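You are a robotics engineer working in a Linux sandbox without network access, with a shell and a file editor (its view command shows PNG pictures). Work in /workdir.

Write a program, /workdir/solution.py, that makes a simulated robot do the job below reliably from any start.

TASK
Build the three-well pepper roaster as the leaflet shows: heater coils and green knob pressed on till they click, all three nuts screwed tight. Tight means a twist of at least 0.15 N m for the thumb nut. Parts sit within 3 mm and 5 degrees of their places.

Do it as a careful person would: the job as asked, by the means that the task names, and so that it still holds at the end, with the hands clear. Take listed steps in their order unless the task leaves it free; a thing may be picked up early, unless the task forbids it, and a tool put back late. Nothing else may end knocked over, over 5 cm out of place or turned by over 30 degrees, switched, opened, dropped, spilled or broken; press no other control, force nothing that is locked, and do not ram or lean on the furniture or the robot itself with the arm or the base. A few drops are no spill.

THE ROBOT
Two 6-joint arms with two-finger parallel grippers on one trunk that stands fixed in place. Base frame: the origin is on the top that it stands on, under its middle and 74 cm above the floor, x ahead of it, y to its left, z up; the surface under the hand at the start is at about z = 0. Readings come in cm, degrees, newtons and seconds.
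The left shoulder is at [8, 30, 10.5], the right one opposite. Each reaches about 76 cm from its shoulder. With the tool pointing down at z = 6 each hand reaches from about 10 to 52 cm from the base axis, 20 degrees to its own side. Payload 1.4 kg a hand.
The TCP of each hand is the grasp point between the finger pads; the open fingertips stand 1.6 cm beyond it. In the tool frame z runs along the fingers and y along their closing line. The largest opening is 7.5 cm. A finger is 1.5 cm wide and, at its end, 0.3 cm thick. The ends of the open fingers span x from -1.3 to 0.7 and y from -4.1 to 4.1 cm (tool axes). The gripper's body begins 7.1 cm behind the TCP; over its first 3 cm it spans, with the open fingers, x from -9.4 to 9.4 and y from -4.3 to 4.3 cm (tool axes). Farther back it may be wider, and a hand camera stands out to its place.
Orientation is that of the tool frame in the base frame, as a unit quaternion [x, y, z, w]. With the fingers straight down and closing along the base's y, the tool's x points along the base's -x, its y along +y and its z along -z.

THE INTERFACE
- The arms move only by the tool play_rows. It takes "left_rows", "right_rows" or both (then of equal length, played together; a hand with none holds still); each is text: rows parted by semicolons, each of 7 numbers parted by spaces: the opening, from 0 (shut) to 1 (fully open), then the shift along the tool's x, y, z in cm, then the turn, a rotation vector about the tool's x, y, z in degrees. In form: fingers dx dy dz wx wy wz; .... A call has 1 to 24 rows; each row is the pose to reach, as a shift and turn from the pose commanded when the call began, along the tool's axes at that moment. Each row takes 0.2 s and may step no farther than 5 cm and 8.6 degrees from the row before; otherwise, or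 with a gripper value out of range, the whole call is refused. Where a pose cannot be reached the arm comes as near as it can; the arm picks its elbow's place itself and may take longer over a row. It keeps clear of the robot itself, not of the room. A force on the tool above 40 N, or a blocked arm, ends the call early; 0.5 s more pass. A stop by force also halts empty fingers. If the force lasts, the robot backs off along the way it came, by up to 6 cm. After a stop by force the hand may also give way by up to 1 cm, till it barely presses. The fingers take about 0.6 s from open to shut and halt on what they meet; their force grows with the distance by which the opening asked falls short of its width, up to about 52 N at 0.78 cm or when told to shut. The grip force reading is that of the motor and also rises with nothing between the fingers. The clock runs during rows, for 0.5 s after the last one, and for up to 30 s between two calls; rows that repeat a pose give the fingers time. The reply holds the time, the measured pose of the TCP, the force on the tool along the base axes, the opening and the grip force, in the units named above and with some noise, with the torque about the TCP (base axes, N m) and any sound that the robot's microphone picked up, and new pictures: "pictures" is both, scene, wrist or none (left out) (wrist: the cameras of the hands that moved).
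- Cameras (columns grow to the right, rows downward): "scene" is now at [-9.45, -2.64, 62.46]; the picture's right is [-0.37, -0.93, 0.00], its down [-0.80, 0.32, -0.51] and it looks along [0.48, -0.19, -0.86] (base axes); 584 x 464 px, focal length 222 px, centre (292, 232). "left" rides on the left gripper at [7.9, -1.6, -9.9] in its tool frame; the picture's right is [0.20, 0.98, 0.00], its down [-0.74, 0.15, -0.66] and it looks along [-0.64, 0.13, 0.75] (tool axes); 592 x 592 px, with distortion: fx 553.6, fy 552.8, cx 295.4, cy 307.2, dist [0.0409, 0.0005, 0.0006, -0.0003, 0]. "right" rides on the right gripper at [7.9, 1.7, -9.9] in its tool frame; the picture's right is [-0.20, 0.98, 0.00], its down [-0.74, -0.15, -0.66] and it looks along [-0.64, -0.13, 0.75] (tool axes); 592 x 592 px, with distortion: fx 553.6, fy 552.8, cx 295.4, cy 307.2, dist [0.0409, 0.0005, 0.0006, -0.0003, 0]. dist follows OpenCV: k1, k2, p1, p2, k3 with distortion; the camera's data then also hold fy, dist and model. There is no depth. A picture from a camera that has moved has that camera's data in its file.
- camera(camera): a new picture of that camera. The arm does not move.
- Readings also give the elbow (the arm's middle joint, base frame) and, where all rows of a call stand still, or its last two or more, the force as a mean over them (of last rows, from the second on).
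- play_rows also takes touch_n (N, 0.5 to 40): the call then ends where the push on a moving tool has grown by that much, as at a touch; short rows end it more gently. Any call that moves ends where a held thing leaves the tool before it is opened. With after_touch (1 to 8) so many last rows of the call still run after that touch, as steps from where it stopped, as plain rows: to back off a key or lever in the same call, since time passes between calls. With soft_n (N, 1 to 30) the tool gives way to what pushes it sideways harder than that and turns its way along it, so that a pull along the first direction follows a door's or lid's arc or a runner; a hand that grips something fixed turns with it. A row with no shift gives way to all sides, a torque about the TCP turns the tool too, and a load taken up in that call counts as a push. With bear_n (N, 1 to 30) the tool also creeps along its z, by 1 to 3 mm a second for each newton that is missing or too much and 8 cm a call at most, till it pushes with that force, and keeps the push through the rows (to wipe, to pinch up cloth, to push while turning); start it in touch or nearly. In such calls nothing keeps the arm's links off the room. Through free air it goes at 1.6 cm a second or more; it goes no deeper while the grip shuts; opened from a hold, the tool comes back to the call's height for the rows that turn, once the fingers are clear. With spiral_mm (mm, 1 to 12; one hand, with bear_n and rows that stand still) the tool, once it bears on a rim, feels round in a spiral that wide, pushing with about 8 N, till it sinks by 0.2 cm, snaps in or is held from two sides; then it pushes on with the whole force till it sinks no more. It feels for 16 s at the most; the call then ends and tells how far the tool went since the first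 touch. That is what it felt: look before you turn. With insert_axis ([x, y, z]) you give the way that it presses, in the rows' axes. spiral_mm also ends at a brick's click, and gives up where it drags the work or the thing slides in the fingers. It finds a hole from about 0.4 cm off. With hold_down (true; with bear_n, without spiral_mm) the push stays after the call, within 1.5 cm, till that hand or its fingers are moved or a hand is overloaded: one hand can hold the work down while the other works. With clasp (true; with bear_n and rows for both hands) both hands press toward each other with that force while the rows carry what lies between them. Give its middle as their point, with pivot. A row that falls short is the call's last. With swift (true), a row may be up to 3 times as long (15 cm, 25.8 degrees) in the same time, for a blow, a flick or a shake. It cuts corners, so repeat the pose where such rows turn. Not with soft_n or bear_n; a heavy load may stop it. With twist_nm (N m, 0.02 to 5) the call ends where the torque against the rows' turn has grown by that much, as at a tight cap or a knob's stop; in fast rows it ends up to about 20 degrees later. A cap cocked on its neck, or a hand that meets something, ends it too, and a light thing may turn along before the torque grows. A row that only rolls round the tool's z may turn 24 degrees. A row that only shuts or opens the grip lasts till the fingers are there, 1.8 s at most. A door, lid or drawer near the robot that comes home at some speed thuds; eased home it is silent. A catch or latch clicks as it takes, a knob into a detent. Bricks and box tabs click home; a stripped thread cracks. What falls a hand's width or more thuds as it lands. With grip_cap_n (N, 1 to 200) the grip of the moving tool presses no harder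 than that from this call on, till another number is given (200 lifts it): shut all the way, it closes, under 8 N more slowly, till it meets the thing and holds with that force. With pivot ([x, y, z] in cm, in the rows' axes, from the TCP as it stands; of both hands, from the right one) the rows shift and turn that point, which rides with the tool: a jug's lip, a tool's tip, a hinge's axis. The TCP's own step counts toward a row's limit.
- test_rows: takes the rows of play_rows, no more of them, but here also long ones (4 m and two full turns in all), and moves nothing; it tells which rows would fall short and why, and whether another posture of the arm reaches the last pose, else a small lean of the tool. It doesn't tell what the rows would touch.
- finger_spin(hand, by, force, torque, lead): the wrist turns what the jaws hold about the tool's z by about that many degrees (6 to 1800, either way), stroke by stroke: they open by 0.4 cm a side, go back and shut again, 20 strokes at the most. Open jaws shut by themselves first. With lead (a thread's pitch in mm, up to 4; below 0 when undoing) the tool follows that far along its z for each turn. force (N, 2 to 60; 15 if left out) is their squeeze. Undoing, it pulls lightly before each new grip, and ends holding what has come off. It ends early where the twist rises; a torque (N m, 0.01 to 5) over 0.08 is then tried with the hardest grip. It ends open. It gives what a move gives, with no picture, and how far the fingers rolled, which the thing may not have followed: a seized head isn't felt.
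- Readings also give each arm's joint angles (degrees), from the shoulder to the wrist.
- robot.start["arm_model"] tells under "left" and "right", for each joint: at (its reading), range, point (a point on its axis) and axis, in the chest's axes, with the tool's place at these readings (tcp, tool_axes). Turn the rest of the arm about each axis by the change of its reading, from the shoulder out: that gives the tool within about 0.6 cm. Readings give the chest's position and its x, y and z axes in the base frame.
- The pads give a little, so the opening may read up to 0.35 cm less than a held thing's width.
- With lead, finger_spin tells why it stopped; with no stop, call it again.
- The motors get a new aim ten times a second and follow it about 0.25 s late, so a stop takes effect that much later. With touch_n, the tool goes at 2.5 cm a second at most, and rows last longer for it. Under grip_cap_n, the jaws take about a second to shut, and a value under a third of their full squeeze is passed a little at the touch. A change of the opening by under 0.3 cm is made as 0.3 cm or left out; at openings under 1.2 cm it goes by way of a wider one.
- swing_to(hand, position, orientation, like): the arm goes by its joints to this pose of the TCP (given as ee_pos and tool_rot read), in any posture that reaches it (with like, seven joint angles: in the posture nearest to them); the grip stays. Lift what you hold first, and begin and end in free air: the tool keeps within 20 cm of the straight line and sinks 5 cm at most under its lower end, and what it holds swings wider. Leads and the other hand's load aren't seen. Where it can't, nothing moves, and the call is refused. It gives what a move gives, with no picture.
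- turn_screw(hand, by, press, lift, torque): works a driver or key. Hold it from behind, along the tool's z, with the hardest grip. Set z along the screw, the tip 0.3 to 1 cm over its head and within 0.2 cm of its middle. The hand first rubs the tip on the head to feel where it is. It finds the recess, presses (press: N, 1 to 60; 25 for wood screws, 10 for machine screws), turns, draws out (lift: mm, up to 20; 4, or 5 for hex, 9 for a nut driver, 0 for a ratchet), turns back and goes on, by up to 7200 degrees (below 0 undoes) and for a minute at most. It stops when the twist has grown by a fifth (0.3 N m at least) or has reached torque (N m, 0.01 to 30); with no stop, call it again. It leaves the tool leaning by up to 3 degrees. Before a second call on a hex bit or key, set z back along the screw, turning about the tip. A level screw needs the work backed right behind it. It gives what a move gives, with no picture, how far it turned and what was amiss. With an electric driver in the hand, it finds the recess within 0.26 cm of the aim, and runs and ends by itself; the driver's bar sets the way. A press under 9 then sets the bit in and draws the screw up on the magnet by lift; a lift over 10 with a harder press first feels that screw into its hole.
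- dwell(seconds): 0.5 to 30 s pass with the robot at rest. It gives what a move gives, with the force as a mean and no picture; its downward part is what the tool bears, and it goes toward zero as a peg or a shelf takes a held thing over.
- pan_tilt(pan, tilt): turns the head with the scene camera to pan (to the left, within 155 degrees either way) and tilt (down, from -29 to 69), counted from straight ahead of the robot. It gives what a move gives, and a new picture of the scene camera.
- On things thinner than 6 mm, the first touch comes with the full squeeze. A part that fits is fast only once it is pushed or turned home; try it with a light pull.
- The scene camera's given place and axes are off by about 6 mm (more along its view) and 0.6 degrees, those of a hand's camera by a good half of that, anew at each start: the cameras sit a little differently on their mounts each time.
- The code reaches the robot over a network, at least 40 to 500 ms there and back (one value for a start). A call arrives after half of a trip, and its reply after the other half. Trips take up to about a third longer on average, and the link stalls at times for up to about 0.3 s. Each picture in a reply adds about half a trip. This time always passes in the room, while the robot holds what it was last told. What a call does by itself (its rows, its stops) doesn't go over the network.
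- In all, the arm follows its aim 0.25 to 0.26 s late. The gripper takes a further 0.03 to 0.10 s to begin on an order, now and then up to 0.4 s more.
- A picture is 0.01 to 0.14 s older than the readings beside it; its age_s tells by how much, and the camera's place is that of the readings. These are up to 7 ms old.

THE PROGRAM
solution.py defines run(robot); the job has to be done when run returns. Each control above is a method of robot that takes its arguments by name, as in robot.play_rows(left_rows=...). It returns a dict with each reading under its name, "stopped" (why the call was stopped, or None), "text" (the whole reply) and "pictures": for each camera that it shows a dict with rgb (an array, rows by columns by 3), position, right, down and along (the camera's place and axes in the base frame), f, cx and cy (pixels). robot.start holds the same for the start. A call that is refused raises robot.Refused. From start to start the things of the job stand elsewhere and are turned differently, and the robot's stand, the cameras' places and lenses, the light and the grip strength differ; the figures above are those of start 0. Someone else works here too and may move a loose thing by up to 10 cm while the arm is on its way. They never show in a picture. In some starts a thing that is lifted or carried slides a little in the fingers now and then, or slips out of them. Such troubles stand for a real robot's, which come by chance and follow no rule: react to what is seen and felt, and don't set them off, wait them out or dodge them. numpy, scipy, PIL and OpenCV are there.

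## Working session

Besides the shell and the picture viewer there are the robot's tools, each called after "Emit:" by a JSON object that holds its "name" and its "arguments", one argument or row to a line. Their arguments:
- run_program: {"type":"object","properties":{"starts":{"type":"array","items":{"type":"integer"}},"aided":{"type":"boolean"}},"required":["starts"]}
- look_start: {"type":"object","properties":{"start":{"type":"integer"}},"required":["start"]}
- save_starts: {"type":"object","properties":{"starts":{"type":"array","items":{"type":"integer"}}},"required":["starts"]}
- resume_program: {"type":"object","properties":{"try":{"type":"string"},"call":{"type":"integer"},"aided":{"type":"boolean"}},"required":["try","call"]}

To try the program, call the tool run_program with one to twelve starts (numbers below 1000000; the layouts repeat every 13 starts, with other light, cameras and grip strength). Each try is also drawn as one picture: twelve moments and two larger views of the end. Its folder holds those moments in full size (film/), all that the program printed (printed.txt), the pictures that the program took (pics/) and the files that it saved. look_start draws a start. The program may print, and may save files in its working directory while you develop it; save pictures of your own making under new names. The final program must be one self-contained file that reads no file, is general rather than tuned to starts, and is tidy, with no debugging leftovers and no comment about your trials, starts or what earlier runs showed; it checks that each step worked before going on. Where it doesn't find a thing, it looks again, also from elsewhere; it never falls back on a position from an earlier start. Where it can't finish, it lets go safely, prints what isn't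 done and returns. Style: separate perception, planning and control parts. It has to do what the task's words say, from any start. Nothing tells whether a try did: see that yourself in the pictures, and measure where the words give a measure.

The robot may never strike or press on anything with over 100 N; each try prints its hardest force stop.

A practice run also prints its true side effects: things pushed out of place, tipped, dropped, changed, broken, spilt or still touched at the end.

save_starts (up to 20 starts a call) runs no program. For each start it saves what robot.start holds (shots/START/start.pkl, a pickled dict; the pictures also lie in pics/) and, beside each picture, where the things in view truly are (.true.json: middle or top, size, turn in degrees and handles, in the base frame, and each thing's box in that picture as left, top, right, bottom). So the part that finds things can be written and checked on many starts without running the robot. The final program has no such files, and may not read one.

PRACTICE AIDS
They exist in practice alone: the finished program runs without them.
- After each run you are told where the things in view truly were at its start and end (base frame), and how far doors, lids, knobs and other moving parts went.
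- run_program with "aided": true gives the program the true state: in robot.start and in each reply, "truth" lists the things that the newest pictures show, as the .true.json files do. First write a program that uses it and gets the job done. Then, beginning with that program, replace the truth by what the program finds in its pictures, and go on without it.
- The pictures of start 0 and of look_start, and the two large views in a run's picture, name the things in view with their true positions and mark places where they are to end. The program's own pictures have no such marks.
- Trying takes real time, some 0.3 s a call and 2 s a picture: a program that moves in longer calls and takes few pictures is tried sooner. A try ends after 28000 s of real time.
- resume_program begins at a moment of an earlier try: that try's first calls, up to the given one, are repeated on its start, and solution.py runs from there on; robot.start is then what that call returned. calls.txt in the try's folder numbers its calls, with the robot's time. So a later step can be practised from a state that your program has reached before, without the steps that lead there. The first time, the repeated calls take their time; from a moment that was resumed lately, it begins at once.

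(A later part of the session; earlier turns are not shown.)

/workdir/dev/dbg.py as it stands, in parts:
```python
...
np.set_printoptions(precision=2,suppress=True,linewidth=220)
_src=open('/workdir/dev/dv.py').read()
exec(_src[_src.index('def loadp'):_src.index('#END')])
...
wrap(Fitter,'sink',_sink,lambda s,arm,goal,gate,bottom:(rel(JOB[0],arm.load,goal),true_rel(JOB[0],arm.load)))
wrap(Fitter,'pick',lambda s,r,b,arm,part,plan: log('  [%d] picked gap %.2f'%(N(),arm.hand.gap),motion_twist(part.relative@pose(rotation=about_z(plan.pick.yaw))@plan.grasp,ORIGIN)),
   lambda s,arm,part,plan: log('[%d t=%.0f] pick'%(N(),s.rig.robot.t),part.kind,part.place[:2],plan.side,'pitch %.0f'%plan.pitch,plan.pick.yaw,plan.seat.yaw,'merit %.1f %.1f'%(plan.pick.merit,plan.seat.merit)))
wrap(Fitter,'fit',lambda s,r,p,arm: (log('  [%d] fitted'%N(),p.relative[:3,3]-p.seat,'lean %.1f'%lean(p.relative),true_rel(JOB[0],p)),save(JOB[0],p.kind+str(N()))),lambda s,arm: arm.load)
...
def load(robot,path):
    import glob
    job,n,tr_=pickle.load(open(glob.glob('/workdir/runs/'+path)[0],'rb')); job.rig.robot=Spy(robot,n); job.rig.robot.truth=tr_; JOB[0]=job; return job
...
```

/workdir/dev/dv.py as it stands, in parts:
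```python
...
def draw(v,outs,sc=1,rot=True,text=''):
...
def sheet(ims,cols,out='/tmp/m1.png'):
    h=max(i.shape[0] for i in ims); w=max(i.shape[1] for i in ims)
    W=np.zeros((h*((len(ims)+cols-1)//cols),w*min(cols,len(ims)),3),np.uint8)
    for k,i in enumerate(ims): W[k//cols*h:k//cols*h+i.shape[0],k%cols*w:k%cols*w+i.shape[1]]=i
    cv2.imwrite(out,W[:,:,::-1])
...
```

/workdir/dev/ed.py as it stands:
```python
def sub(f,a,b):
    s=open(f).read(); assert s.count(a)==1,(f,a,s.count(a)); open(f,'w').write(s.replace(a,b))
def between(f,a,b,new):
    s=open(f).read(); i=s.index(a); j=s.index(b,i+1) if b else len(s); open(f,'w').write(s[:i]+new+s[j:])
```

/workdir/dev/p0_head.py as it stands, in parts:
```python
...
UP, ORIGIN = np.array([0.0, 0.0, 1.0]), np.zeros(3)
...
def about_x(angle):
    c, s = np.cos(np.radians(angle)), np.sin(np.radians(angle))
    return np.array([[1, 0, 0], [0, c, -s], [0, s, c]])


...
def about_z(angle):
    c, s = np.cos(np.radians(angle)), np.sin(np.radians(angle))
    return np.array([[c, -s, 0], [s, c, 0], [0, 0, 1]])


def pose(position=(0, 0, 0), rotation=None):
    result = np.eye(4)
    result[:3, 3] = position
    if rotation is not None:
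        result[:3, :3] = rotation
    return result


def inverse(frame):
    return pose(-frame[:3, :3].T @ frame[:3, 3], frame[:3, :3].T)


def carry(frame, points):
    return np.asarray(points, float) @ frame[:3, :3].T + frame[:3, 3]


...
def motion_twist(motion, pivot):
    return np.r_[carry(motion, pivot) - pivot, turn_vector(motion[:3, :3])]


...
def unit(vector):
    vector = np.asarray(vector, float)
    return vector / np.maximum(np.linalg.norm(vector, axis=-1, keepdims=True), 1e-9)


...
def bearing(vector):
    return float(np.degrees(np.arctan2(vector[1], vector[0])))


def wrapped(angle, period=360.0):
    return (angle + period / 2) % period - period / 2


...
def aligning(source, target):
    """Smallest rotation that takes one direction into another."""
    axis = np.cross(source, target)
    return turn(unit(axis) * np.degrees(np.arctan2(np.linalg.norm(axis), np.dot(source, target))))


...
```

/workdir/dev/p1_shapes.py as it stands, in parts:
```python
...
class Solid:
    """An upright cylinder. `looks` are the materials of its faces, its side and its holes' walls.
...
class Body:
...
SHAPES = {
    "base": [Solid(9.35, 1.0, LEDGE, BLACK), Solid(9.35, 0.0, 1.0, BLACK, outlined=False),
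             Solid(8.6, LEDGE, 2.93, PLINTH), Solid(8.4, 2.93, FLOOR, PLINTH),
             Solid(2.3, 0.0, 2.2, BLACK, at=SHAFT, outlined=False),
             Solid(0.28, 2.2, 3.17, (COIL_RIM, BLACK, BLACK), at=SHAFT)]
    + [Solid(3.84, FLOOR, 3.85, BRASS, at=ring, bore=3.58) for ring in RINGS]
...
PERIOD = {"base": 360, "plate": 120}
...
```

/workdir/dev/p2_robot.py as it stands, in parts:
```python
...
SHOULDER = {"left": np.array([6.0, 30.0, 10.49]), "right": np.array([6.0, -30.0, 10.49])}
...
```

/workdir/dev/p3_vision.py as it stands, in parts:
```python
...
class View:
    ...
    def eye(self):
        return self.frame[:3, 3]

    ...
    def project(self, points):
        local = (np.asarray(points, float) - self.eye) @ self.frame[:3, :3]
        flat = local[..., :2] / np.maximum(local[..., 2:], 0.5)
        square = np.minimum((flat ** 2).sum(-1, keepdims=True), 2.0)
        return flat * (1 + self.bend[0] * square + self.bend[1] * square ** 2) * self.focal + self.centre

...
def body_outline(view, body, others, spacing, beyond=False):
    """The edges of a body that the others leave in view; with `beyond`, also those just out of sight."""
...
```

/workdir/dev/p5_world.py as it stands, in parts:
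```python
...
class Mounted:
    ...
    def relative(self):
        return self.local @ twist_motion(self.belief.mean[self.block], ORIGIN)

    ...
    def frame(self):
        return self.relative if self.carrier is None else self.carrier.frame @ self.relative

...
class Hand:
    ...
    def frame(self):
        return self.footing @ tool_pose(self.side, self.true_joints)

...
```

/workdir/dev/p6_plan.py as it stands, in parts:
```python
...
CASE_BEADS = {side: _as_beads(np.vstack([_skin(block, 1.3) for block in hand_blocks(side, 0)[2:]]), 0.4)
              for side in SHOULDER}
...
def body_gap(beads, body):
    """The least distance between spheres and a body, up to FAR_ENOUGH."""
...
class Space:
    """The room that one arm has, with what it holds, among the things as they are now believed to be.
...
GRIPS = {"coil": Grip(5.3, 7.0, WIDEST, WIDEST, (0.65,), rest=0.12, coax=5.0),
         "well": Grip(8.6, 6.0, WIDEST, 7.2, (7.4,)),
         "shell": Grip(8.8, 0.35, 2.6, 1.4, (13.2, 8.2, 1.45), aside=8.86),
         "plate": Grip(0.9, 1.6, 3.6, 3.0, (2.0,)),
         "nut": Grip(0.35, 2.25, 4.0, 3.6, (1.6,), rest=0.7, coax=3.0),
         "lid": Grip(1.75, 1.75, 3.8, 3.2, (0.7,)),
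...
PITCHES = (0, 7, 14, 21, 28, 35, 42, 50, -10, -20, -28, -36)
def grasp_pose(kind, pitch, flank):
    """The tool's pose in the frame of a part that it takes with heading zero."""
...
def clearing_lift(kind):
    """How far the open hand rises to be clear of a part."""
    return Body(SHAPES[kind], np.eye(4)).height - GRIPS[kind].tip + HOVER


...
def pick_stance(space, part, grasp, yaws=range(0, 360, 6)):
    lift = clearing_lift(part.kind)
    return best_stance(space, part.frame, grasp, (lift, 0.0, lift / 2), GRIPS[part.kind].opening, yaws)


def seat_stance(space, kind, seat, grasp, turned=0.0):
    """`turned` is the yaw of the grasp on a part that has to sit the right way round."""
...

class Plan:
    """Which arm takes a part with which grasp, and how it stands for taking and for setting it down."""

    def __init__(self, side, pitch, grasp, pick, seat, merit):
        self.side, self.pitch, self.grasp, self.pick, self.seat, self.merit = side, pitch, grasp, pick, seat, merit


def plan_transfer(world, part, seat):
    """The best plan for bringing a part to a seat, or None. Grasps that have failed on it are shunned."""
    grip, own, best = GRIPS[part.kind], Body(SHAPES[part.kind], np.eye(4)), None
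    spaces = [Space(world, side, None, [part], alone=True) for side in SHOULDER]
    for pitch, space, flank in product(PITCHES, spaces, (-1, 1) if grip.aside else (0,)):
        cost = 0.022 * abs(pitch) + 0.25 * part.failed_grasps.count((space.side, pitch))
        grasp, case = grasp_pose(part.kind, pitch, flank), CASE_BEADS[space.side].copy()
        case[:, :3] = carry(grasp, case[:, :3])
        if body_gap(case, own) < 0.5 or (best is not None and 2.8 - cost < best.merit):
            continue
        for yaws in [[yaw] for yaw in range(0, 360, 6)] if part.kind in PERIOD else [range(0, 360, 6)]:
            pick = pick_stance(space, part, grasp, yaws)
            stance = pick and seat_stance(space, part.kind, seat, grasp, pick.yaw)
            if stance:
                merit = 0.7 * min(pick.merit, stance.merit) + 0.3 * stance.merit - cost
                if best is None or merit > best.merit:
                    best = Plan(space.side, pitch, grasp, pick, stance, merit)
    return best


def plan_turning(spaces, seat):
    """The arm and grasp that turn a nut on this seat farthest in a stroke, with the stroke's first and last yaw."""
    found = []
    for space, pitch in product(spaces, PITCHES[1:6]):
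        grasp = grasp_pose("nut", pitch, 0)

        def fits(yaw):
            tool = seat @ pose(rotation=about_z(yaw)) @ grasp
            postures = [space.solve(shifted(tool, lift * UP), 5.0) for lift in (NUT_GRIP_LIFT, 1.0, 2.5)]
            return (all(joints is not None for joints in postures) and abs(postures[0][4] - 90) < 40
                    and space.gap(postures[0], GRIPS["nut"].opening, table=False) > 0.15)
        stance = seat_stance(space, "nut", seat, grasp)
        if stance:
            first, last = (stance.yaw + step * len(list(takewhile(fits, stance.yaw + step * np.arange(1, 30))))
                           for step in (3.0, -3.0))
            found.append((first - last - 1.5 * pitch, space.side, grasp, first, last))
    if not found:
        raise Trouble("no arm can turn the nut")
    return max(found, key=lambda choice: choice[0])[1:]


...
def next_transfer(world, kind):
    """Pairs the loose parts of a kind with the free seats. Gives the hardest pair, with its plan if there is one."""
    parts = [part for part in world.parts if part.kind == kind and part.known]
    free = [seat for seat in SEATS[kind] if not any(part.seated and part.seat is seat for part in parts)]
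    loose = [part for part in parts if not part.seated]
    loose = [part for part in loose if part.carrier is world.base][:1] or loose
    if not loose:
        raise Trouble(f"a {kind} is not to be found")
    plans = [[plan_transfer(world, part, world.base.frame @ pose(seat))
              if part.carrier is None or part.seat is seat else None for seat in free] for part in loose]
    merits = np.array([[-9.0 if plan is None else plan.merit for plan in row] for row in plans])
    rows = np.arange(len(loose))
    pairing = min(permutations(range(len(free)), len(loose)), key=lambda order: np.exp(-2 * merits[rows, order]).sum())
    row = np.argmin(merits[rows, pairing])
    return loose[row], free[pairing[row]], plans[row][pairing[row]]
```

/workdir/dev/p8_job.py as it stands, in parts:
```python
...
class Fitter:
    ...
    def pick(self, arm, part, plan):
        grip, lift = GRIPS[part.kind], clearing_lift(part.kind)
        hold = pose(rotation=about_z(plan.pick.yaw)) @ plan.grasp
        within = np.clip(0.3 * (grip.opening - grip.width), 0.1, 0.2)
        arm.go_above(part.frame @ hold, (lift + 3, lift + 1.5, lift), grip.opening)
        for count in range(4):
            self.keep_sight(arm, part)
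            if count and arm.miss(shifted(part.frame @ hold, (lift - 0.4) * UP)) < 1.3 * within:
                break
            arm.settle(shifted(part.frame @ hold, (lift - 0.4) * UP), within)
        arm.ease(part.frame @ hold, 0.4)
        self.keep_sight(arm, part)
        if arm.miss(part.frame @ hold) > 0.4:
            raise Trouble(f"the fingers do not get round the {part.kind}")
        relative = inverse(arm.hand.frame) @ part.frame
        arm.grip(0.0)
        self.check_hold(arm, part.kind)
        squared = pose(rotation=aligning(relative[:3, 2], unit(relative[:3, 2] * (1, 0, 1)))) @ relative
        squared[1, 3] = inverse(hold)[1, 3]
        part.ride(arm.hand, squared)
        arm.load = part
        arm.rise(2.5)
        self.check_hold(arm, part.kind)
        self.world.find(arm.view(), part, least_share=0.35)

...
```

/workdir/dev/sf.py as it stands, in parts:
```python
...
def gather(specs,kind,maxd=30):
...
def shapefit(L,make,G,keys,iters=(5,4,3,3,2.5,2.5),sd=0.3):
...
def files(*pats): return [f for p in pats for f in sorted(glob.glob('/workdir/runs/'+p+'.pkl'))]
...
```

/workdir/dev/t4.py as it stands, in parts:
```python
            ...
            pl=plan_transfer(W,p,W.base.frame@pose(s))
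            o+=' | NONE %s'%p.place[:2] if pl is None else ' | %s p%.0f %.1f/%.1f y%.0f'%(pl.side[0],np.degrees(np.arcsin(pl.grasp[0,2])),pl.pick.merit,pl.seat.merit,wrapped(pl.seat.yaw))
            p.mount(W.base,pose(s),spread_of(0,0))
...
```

```bash
cd /workdir/dev; cat > /tmp/e1.py <<'EOF'
import sys; sys.path.insert(0,'/workdir/dev')
from ed import *
between('p6_plan.py','class Plan:','def plan_turning','''class Plan:
    """Which arm takes a part, the tool's pose on the part, and how good the stances for taking and setting down are."""

    def __init__(self, side, pitch, hold, taking, merit):
        self.side, self.pitch, self.hold, self.taking, self.merit = side, pitch, hold, taking, merit


def plan_transfer(world, part, seat):
    """The best plan for bringing a part to a seat, or None. Grasps that have failed on it are shunned.

    A nut that is hard to get at may be taken with the hand leaning sideways: it squares itself between the pads.
    """
    grip, own, best = GRIPS[part.kind], Body(SHAPES[part.kind], np.eye(4)), None
    spaces = [Space(world, side, None, [part], alone=True) for side in SHOULDER]
    leans = (0, -16, 16) if part.kind == "nut" else (0,)
    for roll, pitch, space, flank in product(leans, PITCHES, spaces, (-1, 1) if grip.aside else (0,)):
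        cost = 0.022 * abs(pitch + 0.01) + 0.02 * abs(roll) + 0.25 * part.failed_grasps.count((space.side, pitch))
        grasp, case = grasp_pose(part.kind, pitch, flank), CASE_BEADS[space.side].copy()
        case[:, :3] = carry(grasp, case[:, :3])
        if body_gap(case, own) < 0.5 or (best is not None and (2.8 - cost < best.merit or (roll and best.taking > 2))):
            continue
        leaning = pose((0.7 + 0.032 * abs(roll)) * UP, about_x(roll)) @ pose(-0.7 * UP) @ grasp
        for yaws in [[yaw] for yaw in range(0, 360, 6)] if part.kind in PERIOD else [range(0, 360, 6)]:
            pick = pick_stance(space, part, leaning, yaws) if abs(roll * pitch) < 500 else None
            stance = pick and seat_stance(space, part.kind, seat, grasp, pick.yaw)
            if stance:
                merit = 0.7 * min(pick.merit, stance.merit) + 0.3 * stance.merit - cost
                if best is None or merit > best.merit:
                    best = Plan(space.side, pitch, pose(rotation=about_z(pick.yaw)) @ leaning, pick.merit, merit)
    return best


''')
sub('p6_plan.py','abs(pitch + 0.01)','abs(pitch)')
sub('p6_plan.py','''    row = np.argmin(merits[rows, pairing])
    return loose[row], free[pairing[row]], plans[row][pairing[row]]
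''','''    chosen = [(part, free[column], row[column]) for part, row, column in zip(loose, plans, pairing)]
    return min(chosen, key=lambda pair: np.inf if pair[2] is None else pair[2].merit + 5 * max(2.4 - pair[2].taking, 0))
''')
sub('p6_plan.py','''"""Pairs the loose parts of a kind with the free seats. Gives the hardest pair, with its plan if there is one."""''','''"""Pairs the loose parts of a kind with the free seats. Gives the next pair, with its plan if there is one.

    A hard seat comes early, while there is room round it, and a part that is hard to take comes late, likewise.
    """''')
sub('p8_job.py','''        grip, lift = GRIPS[part.kind], clearing_lift(part.kind)
        hold = pose(rotation=about_z(plan.pick.yaw)) @ plan.grasp
''','''        grip, lift, hold = GRIPS[part.kind], clearing_lift(part.kind), plan.hold
''')
sub('p8_job.py','''        squared = pose(rotation=aligning(relative[:3, 2], unit(relative[:3, 2] * (1, 0, 1)))) @ relative
        squared[1, 3] = inverse(hold)[1, 3]
''','''        squared = pose(relative[:3, 3], aligning(relative[:3, 2], unit(relative[:3, 2] * (1, 0, 1))) @ relative[:3, :3])
        squared[1, 3] = np.sign(relative[1, 3]) * grip.aside
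''')
sub('dbg.py',"motion_twist(part.relative@pose(rotation=about_z(plan.pick.yaw))@plan.grasp,ORIGIN)","motion_twist(part.relative@plan.hold,ORIGIN)")
sub('dbg.py',"plan.pick.yaw,plan.seat.yaw,'merit %.1f %.1f'%(plan.pick.merit,plan.seat.merit)","'yaw %.0f roll %.0f'%(bearing(part.frame[:3,:3]@plan.hold[:3,1])-90,np.degrees(plan.hold[2,1])),'merit %.1f %.1f'%(plan.taking,plan.merit)")
sub('t4.py',"' | %s p%.0f %.1f/%.1f y%.0f'%(pl.side[0],np.degrees(np.arcsin(pl.grasp[0,2])),pl.pick.merit,pl.seat.merit,wrapped(pl.seat.yaw))","' | %s p%.0f %.1f/%.1f'%(pl.side[0],pl.pitch,pl.taking,pl.merit)")
EOF
python /tmp/e1.py; grep -n "squared" p8_job.py
```

```text
157:        squared = pose(relative[:3, 3], aligning(relative[:3, 2], unit(relative[:3, 2] * (1, 0, 1))) @ relative[:3, :3])
158:        squared[1, 3] = np.sign(relative[1, 3]) * grip.aside
159:        part.ride(arm.hand, squared)
```

```bash
cd /workdir/dev; cat > /tmp/e1.py <<'EOF'
import sys; sys.path.insert(0,'/workdir/dev')
from ed import *
sub('p8_job.py','squared = pose(relative[:3, 3], aligning(relative[:3, 2], unit(relative[:3, 2] * (1, 0, 1))) @ relative[:3, :3])','squared = pose(rotation=aligning(relative[:3, 2], unit(relative[:3, 2] * (1, 0, 1)))) @ relative')
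sub('p6_plan.py','''    leans = (0, -16, 16) if part.kind == "nut" else (0,)
    for roll, pitch, space, flank in product(leans, PITCHES, spaces, (-1, 1) if grip.aside else (0,)):
''','''    leans = list(product(PITCHES, [0])) + (list(product((-20, -28), (-16, 16))) if part.kind == "nut" else [])
    for (pitch, roll), space, flank in product(leans, spaces, (-1, 1) if grip.aside else (0,)):
''')
sub('p6_plan.py',' if abs(roll * pitch) < 500 else None','')
EOF
python /tmp/e1.py; cat > /tmp/t.py <<'EOF'
import sys; sys.path.insert(0,'/workdir/dev')
from sf import *
L=gather(files('023_start1/v*_right','023_start2/v*_right','023_start11/v*_left'),'knob',22); print(len(L),[l[0].tag[-13:-10] for l in L])
pickle.dump(L,open('/tmp/L.pkl','wb'))
ims=[]
for v,F,_ in L[::max(1,len(L)//6)][:6]:
    c=v.project(carry(F,UP*0.8)).astype(int); im=cv2.getRectSubPix(np.clip(v.rgb,0,255).astype(np.uint8),(190,190),tuple(map(float,c)))[::-1,::-1]
    ims.append((255*(cv2.resize(im,(380,380),interpolation=cv2.INTER_CUBIC)/255.)**.7).astype(np.uint8))
sheet(ims,3)
EOF
python /tmp/t.py
```

```text
25 ['018', '020', '022', '025', '027', '030', '032', '035', '037', '040', '042', '045', '047', '050', '052', '061', '031', '033', '035', '038', '040', '043', '048', '051', '063']
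```

View /tmp/m1.png

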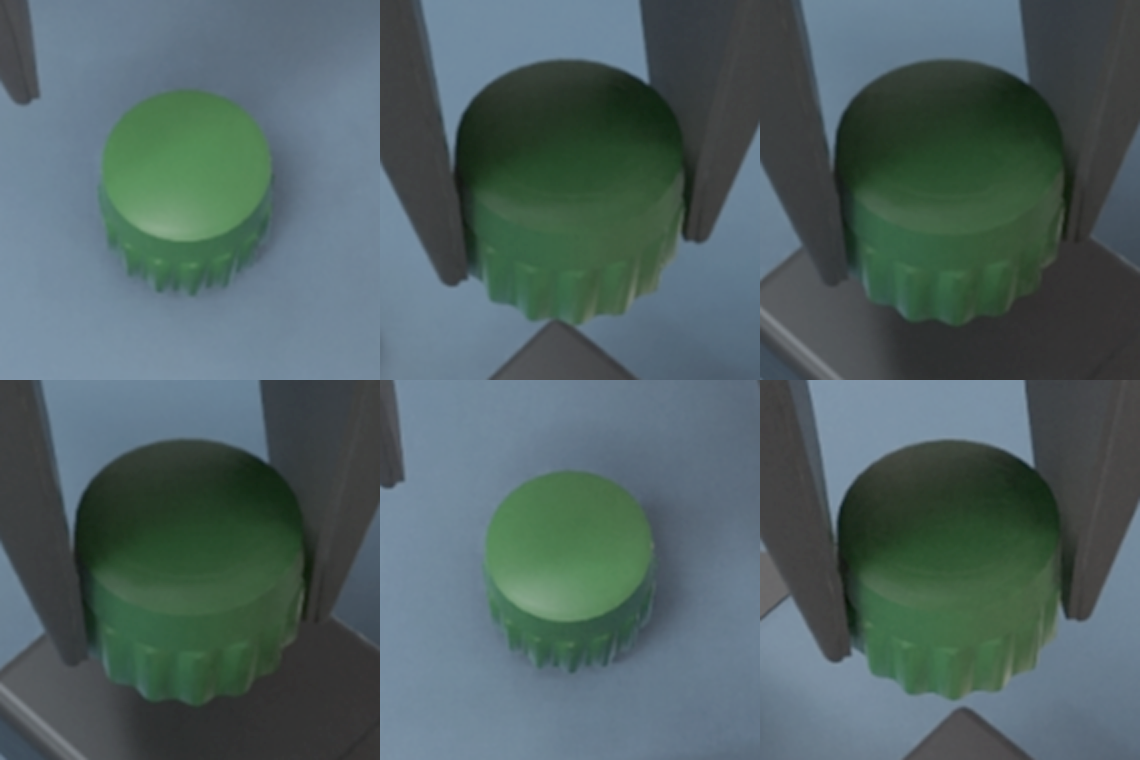

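```bash
cd /workdir/dev; cat > /tmp/t.py <<'EOF'
import sys; sys.path.insert(0,'/workdir/dev')
from sf import *
L=pickle.load(open('/tmp/L.pkl','rb'))
make=lambda G:[Solid(G['r1'],0.9,G['top'],GREEN,rough=0.02),Solid(G['r2'],G['foot'],0.9,GREEN,rough=0.06)]
G=shapefit(L,make,dict(r1=1.25,top=1.68,r2=1.28,foot=0.04),['r1','top','r2'],sd=0.1)
ims=[]
for v,F,oth in L[::4][:6]:
    im=draw(v,[body_outline(v,Body(make(G),F),oth,4)],2,rot=False); c=2*v.project(carry(F,UP*0.8)); ims.append(cv2.getRectSubPix(im,(380,380),tuple(map(float,c)))[::-1,::-1])
sheet(ims,3)
EOF
python /tmp/t.py
```

```text
25 views; share [0.36 0.39 0.43 0.68] r1=1.244(0.004) top=1.645(0.008) r2=1.311(0.005)
```

```bash
cd /workdir/dev; ls -la; cat /tmp/t.py
```

```text
total 360
drwxr-xr-x 3 agent agent  4096 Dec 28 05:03 .
drwxr-xr-x 8 agent agent  4096 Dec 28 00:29 ..
-rw-r--r-- 1 agent agent  3365 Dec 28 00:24 ba.py
-rw-r--r-- 1 agent agent  1287 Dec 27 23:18 col.py
-rw-r--r-- 1 agent agent  6606 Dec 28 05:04 dbg.py
-rw-r--r-- 1 agent agent  2920 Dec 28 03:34 dv.py
-rw-r--r-- 1 agent agent   645 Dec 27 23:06 e1.py
-rw-r--r-- 1 agent agent  1145 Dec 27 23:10 e2.py
-rw-r--r-- 1 agent agent  1697 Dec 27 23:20 e3.py
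-rw-r--r-- 1 agent agent  2153 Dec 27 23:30 e4.py
-rw-r--r-- 1 agent agent  1117 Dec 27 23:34 e5.py
-rw-r--r-- 1 agent agent  1601 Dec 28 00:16 e6.py
-rw-r--r-- 1 agent agent   241 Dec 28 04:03 ed.py
-rw-r--r-- 1 agent agent  1269 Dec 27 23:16 g1.py
-rw-r--r-- 1 agent agent  1749 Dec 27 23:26 g2.py
-rw-r--r-- 1 agent agent  2380 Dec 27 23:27 g3.py
-rw-r--r-- 1 agent agent  2147 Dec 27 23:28 g4.py
-rw-r--r-- 1 agent agent  2278 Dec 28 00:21 g4b.py
-rw-r--r-- 1 agent agent   987 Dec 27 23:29 g5.py
-rw-r--r-- 1 agent agent  1152 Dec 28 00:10 g6.py
-rw-r--r-- 1 agent agent  2574 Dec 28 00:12 g7.py
-rw-r--r-- 1 agent agent  3031 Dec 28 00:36 g8.py
-rw-r--r-- 1 agent agent  1021 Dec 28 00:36 g8a.py
-rw-r--r-- 1 agent agent  1377 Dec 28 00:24 geo.py
-rw-r--r-- 1 agent agent  1442 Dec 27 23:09 kin0.py
-rw-r--r-- 1 agent agent  3850 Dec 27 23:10 lib0.py
-rwxr-xr-x 1 agent agent   111 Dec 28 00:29 mk.sh
-rw-r--r-- 1 agent agent   742 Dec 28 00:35 mont.py
drwxr-xr-x 2 agent agent  4096 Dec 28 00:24 old
-rw-r--r-- 1 agent agent  3629 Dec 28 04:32 p0_head.py
-rw-r--r-- 1 agent agent  3959 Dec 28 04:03 p1_shapes.py
-rw-r--r-- 1 agent agent  7885 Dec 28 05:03 p2_robot.py
-rw-r--r-- 1 agent agent 14601 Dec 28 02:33 p3_vision.py
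-rw-r--r-- 1 agent agent  8710 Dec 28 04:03 p4_fit.py
-rw-r--r-- 1 agent agent 16893 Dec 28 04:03 p5_world.py
-rw-r--r-- 1 agent agent 21245 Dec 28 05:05 p6_plan.py
-rw-r--r-- 1 agent agent 11703 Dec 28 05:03 p7_control.py
-rw-r--r-- 1 agent agent 19368 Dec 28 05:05 p8_job.py
-rw-r--r-- 1 agent agent   993 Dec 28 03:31 s1.py
-rw-r--r-- 1 agent agent   959 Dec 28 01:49 sc.py
-rw-r--r-- 1 agent agent  2296 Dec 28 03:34 sf.py
-rw-r--r-- 1 agent agent   338 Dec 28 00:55 sv.py
-rw-r--r-- 1 agent agent   550 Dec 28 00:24 t1.py
-rw-r--r-- 1 agent agent  1286 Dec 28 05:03 t10.py
-rw-r--r-- 1 agent agent   921 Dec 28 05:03 t11.py
-rw-r--r-- 1 agent agent  1313 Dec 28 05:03 t12.py
-rw-r--r-- 1 agent agent  1166 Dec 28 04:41 t13.py
-rw-r--r-- 1 agent agent  1127 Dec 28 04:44 t14.py
-rw-r--r-- 1 agent agent  1363 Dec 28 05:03 t15.py
-rw-r--r-- 1 agent agent  1442 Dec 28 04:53 t16.py
-rw-r--r-- 1 agent agent  2915 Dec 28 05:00 t17.py
-rw-r--r-- 1 agent agent  1081 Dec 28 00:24 t2.py
-rw-r--r-- 1 agent agent  1185 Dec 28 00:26 t3.py
-rw-r--r-- 1 agent agent  1259 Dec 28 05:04 t4.py
-rw-r--r-- 1 agent agent  2091 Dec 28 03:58 t5.py
-rw-r--r-- 1 agent agent   779 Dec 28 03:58 t6.py
-rw-r--r-- 1 agent agent  1525 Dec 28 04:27 t7.py
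-rw-r--r-- 1 agent agent  2514 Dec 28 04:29 t8.py
-rw-r--r-- 1 agent agent   995 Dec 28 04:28 t9.py
-rw-r--r-- 1 agent agent  1294 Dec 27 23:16 vis0.py
-rw-r--r-- 1 agent agent  1613 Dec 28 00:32 x1.py
-rw-r--r-- 1 agent agent  1047 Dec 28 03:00 x2.py
-rw-r--r-- 1 agent agent   547 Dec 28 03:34 x3.py
-rw-r--r-- 1 agent agent   205 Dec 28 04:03 x4.py
-rw-r--r-- 1 agent agent    72 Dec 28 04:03 x5.py
-rw-r--r-- 1 agent agent  1534 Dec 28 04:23 x6.py
-rw-r--r-- 1 agent agent  1740 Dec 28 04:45 x7.py
import sys; sys.path.insert(0,'/workdir/dev')
from sf import *
L=pickle.load(open('/tmp/L.pkl','rb'))
make=lambda G:[Solid(G['r1'],0.9,G['top'],GREEN,rough=0.02),Solid(G['r2'],G['foot'],0.9,GREEN,rough=0.06)]
G=shapefit(L,make,dict(r1=1.25,top=1.68,r2=1.28,foot=0.04),['r1','top','r2'],sd=0.1)
ims=[]
for v,F,oth in L[::4][:6]:
    im=draw(v,[body_outline(v,Body(make(G),F),oth,4)],2,rot=False); c=2*v.project(carry(F,UP*0.8)); ims.append(cv2.getRectSubPix(im,(380,380),tuple(map(float,c)))[::-1,::-1])
sheet(ims,3)
```

```bash
cd /workdir/dev; wc -l p[0-9]_*.py; cat p0_head.py p1_shapes.py
```

```text
   119 p0_head.py
    68 p1_shapes.py
   151 p2_robot.py
   259 p3_vision.py
   149 p4_fit.py
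   348 p5_world.py
   389 p6_plan.py
   222 p7_control.py
   423 p8_job.py
  2128 total
"""Assembles the three-well pepper roaster with two arms.

Layout: geometry helpers, the parts' shapes, perception, planning, control, the job.
Lengths are in cm, angles in degrees, poses are 4 x 4 matrices in the robot's base frame.
"""
from itertools import chain, islice, permutations, product, takewhile

import cv2
import numpy as np
from scipy import ndimage
from scipy.linalg import block_diag
from scipy.spatial import ConvexHull
from scipy.spatial.distance import cdist
from scipy.spatial.transform import Rotation

# ======================================================================================
# Geometry helpers
# ======================================================================================
UP, ORIGIN = np.array([0.0, 0.0, 1.0]), np.zeros(3)


def turn(vector):
    """Rotation matrix of a rotation vector in degrees."""
    return cv2.Rodrigues(np.radians(np.asarray(vector, float)))[0]


def turn_vector(matrix):
    return Rotation.from_matrix(matrix).as_rotvec(degrees=True)


def about_x(angle):
    c, s = np.cos(np.radians(angle)), np.sin(np.radians(angle))
    return np.array([[1, 0, 0], [0, c, -s], [0, s, c]])


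def about_y(angle):
    c, s = np.cos(np.radians(angle)), np.sin(np.radians(angle))
    return np.array([[c, 0, s], [0, 1, 0], [-s, 0, c]])


def about_z(angle):
    c, s = np.cos(np.radians(angle)), np.sin(np.radians(angle))
    return np.array([[c, -s, 0], [s, c, 0], [0, 0, 1]])


def pose(position=(0, 0, 0), rotation=None):
    result = np.eye(4)
    result[:3, 3] = position
    if rotation is not None:
        result[:3, :3] = rotation
    return result


def inverse(frame):
    return pose(-frame[:3, :3].T @ frame[:3, 3], frame[:3, :3].T)


def carry(frame, points):
    return np.asarray(points, float) @ frame[:3, :3].T + frame[:3, 3]


def shifted(frame, shift):
    return pose(frame[:3, 3] + shift, frame[:3, :3])


def twist_motion(twist, pivot):
    """Rigid motion of a twist (shift, rotation vector) taken about a pivot."""
    rotation = turn(twist[3:])
    return pose(pivot + twist[:3] - rotation @ pivot, rotation)


def motion_twist(motion, pivot):
    return np.r_[carry(motion, pivot) - pivot, turn_vector(motion[:3, :3])]


def frame_twists(frame, pivot):
    """Matrix that takes a twist in a frame's own axes to a twist about the pivot in the outer axes."""
    rotation = frame[:3, :3]
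    lever = np.radians(np.cross(rotation.T, pivot - frame[:3, 3])).T
    return np.block([[rotation, lever], [np.zeros((3, 3)), rotation]])


def spread_of(shift, angle):
    """Square root of a pose's covariance from its standard deviations along and about the axes."""
    return np.diag(np.maximum(np.r_[np.broadcast_to(shift, 3), np.broadcast_to(angle, 3)], 1e-3))


def unit(vector):
    vector = np.asarray(vector, float)
    return vector / np.maximum(np.linalg.norm(vector, axis=-1, keepdims=True), 1e-9)


def direction(angle):
    return np.array([np.cos(np.radians(angle)), np.sin(np.radians(angle)), 0.0])


def bearing(vector):
    return float(np.degrees(np.arctan2(vector[1], vector[0])))


def wrapped(angle, period=360.0):
    return (angle + period / 2) % period - period / 2


def lean(frame):
    """Angle between a frame's z axis and the vertical."""
    return float(np.degrees(np.arccos(np.clip(frame[2, 2], -1, 1))))


def aligning(source, target):
    """Smallest rotation that takes one direction into another."""
    axis = np.cross(source, target)
    return turn(unit(axis) * np.degrees(np.arctan2(np.linalg.norm(axis), np.dot(source, target))))


def flat_distance(a, b):
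    return float(np.hypot(a[0] - b[0], a[1] - b[1]))


# ======================================================================================
# The parts: each is a stack of upright cylinders with holes, its origin under its middle
# ======================================================================================
(UNKNOWN, MAT, BLACK, PLINTH, BRASS, STEEL, CLAY, CLAY_INSIDE, COIL_RIM, COIL_SIDE, COIL_INSIDE,
 ENAMEL, ENAMEL_RIM, PLATE_FACE, RED, GREEN, BRASS_SIDE, SHADE, LID_FACE, GREEN_SIDE) = range(20)
LOOKS = np.array([(0, 0, 0), (88, 112, 134), (38, 38, 40), (150, 143, 132), (113, 83, 31), (130, 130, 130),
                  (135, 76, 48), (80, 43, 28), (165, 161, 152), (85, 84, 80), (105, 101, 94),
                  (130, 125, 104), (185, 179, 152), (125, 122, 116), (120, 42, 36), (50, 100, 57), (62, 54, 22),
                  (50, 48, 46), (125, 120, 116), (36, 66, 44)], float)
SHINY = np.isin(np.arange(len(LOOKS)), (UNKNOWN, STEEL))
MAT_REACH = 56.0


class Solid:
    """An upright cylinder. `looks` are the materials of its faces, its side and its holes' walls.

    `rough` is how far flutes, threads or chamfers take its edges from the plain shape.
    """

    def __init__(self, radius, foot, top, looks, at=(0.0, 0.0), bore=None, holes=(), outlined=True, rough=0.02):
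        self.x, self.y, self.rough = at[0], at[1], rough
        self.radius, self.foot, self.top, self.outlined = radius, foot, top, outlined
        self.looks = (looks,) * 3 if np.isscalar(looks) else looks
        self.holes = list(holes) + ([(self.x, self.y, bore)] if bore else [])


class Body:
    def __init__(self, solids, frame):
        self.solids, self.frame = solids, frame
        self.radius = max(np.hypot(solid.x, solid.y) + solid.radius for solid in solids)
        self.height = max(solid.top for solid in solids)

    @property
    def place(self):
        return self.frame[:3, 3]


FLOOR, LEDGE, ROD_TOP = 3.2, 2.4, 15.6
RINGS = [4.6 * direction(angle) for angle in (0, 120, 240)]
RODS = [7.0 * direction(angle) for angle in (60, 180, 300)]
SHAFT = 11.5 * direction(180)
SHAPES = {
    "base": [Solid(9.35, 1.0, LEDGE, BLACK), Solid(9.35, 0.0, 1.0, BLACK, outlined=False),
             Solid(8.6, LEDGE, 2.93, PLINTH), Solid(8.4, 2.93, FLOOR, PLINTH),
             Solid(2.3, 0.0, 2.2, BLACK, at=SHAFT, outlined=False),
             Solid(0.28, 2.2, 3.17, (COIL_RIM, BLACK, BLACK), at=SHAFT)]
    + [Solid(3.84, FLOOR, 3.85, BRASS, at=ring, bore=3.58) for ring in RINGS]
    + [Solid(0.286, FLOOR, ROD_TOP, STEEL, at=rod) for rod in RODS],
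    "shell": [Solid(9.0, 0.0, 11.2, (ENAMEL_RIM, ENAMEL, ENAMEL), bore=8.74)]
    + [Solid(9.01, stripe, stripe + 0.49, RED, bore=8.95) for stripe in (1.4, 9.32)],
    "plate": [Solid(9.31, 0.02, 0.58, (PLATE_FACE, SHADE, SHADE),
                    holes=[(*ring[:2], 3.1) for ring in RINGS] + [(*rod[:2], 0.38) for rod in RODS]),
              Solid(0.79, 0.58, 2.8, BLACK)],
    "well": [Solid(2.985, 0.35, 11.17, (CLAY, CLAY, CLAY_INSIDE), bore=2.53, rough=0.035),
             Solid(2.7, 0.0, 1.0, CLAY_INSIDE, outlined=False)],
    "coil": [Solid(3.5, 6.67, 7.4, COIL_RIM, bore=3.19), Solid(3.47, 1.6, 6.67, COIL_SIDE, bore=3.25, rough=0.05),
             Solid(3.49, 0.25, 1.6, COIL_RIM, bore=3.25),
             Solid(3.3, 0.0, 7.0, (COIL_RIM, COIL_INSIDE, COIL_INSIDE), bore=3.1, outlined=False)],
    "lid": [Solid(3.05, 0.85, 1.1, LID_FACE), Solid(0.875, 1.62, 3.08, RED, rough=0.03),
            Solid(1.0, 1.1, 1.62, LID_FACE, outlined=False), Solid(2.3, 0.0, 0.85, SHADE, outlined=False)],
    "nut": [Solid(1.1, 0.04, 1.38, (BRASS, BRASS_SIDE, SHADE), bore=0.37, rough=0.055)],
    "knob": [Solid(1.25, 1.3, 1.68, (GREEN, GREEN_SIDE, SHADE)), Solid(1.28, 0.06, 1.3, GREEN_SIDE, rough=0.06)],
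}
COUNTS = {"base": 1, "shell": 1, "plate": 1, "coil": 3, "well": 3, "lid": 3, "nut": 3, "knob": 1}
PERIOD = {"base": 360, "plate": 120}
WEIGHT = {"shell": 2.0, "plate": 1.0, "well": 1.0, "coil": 1.0, "lid": 0.2, "nut": 0.2, "knob": 0.1}
```

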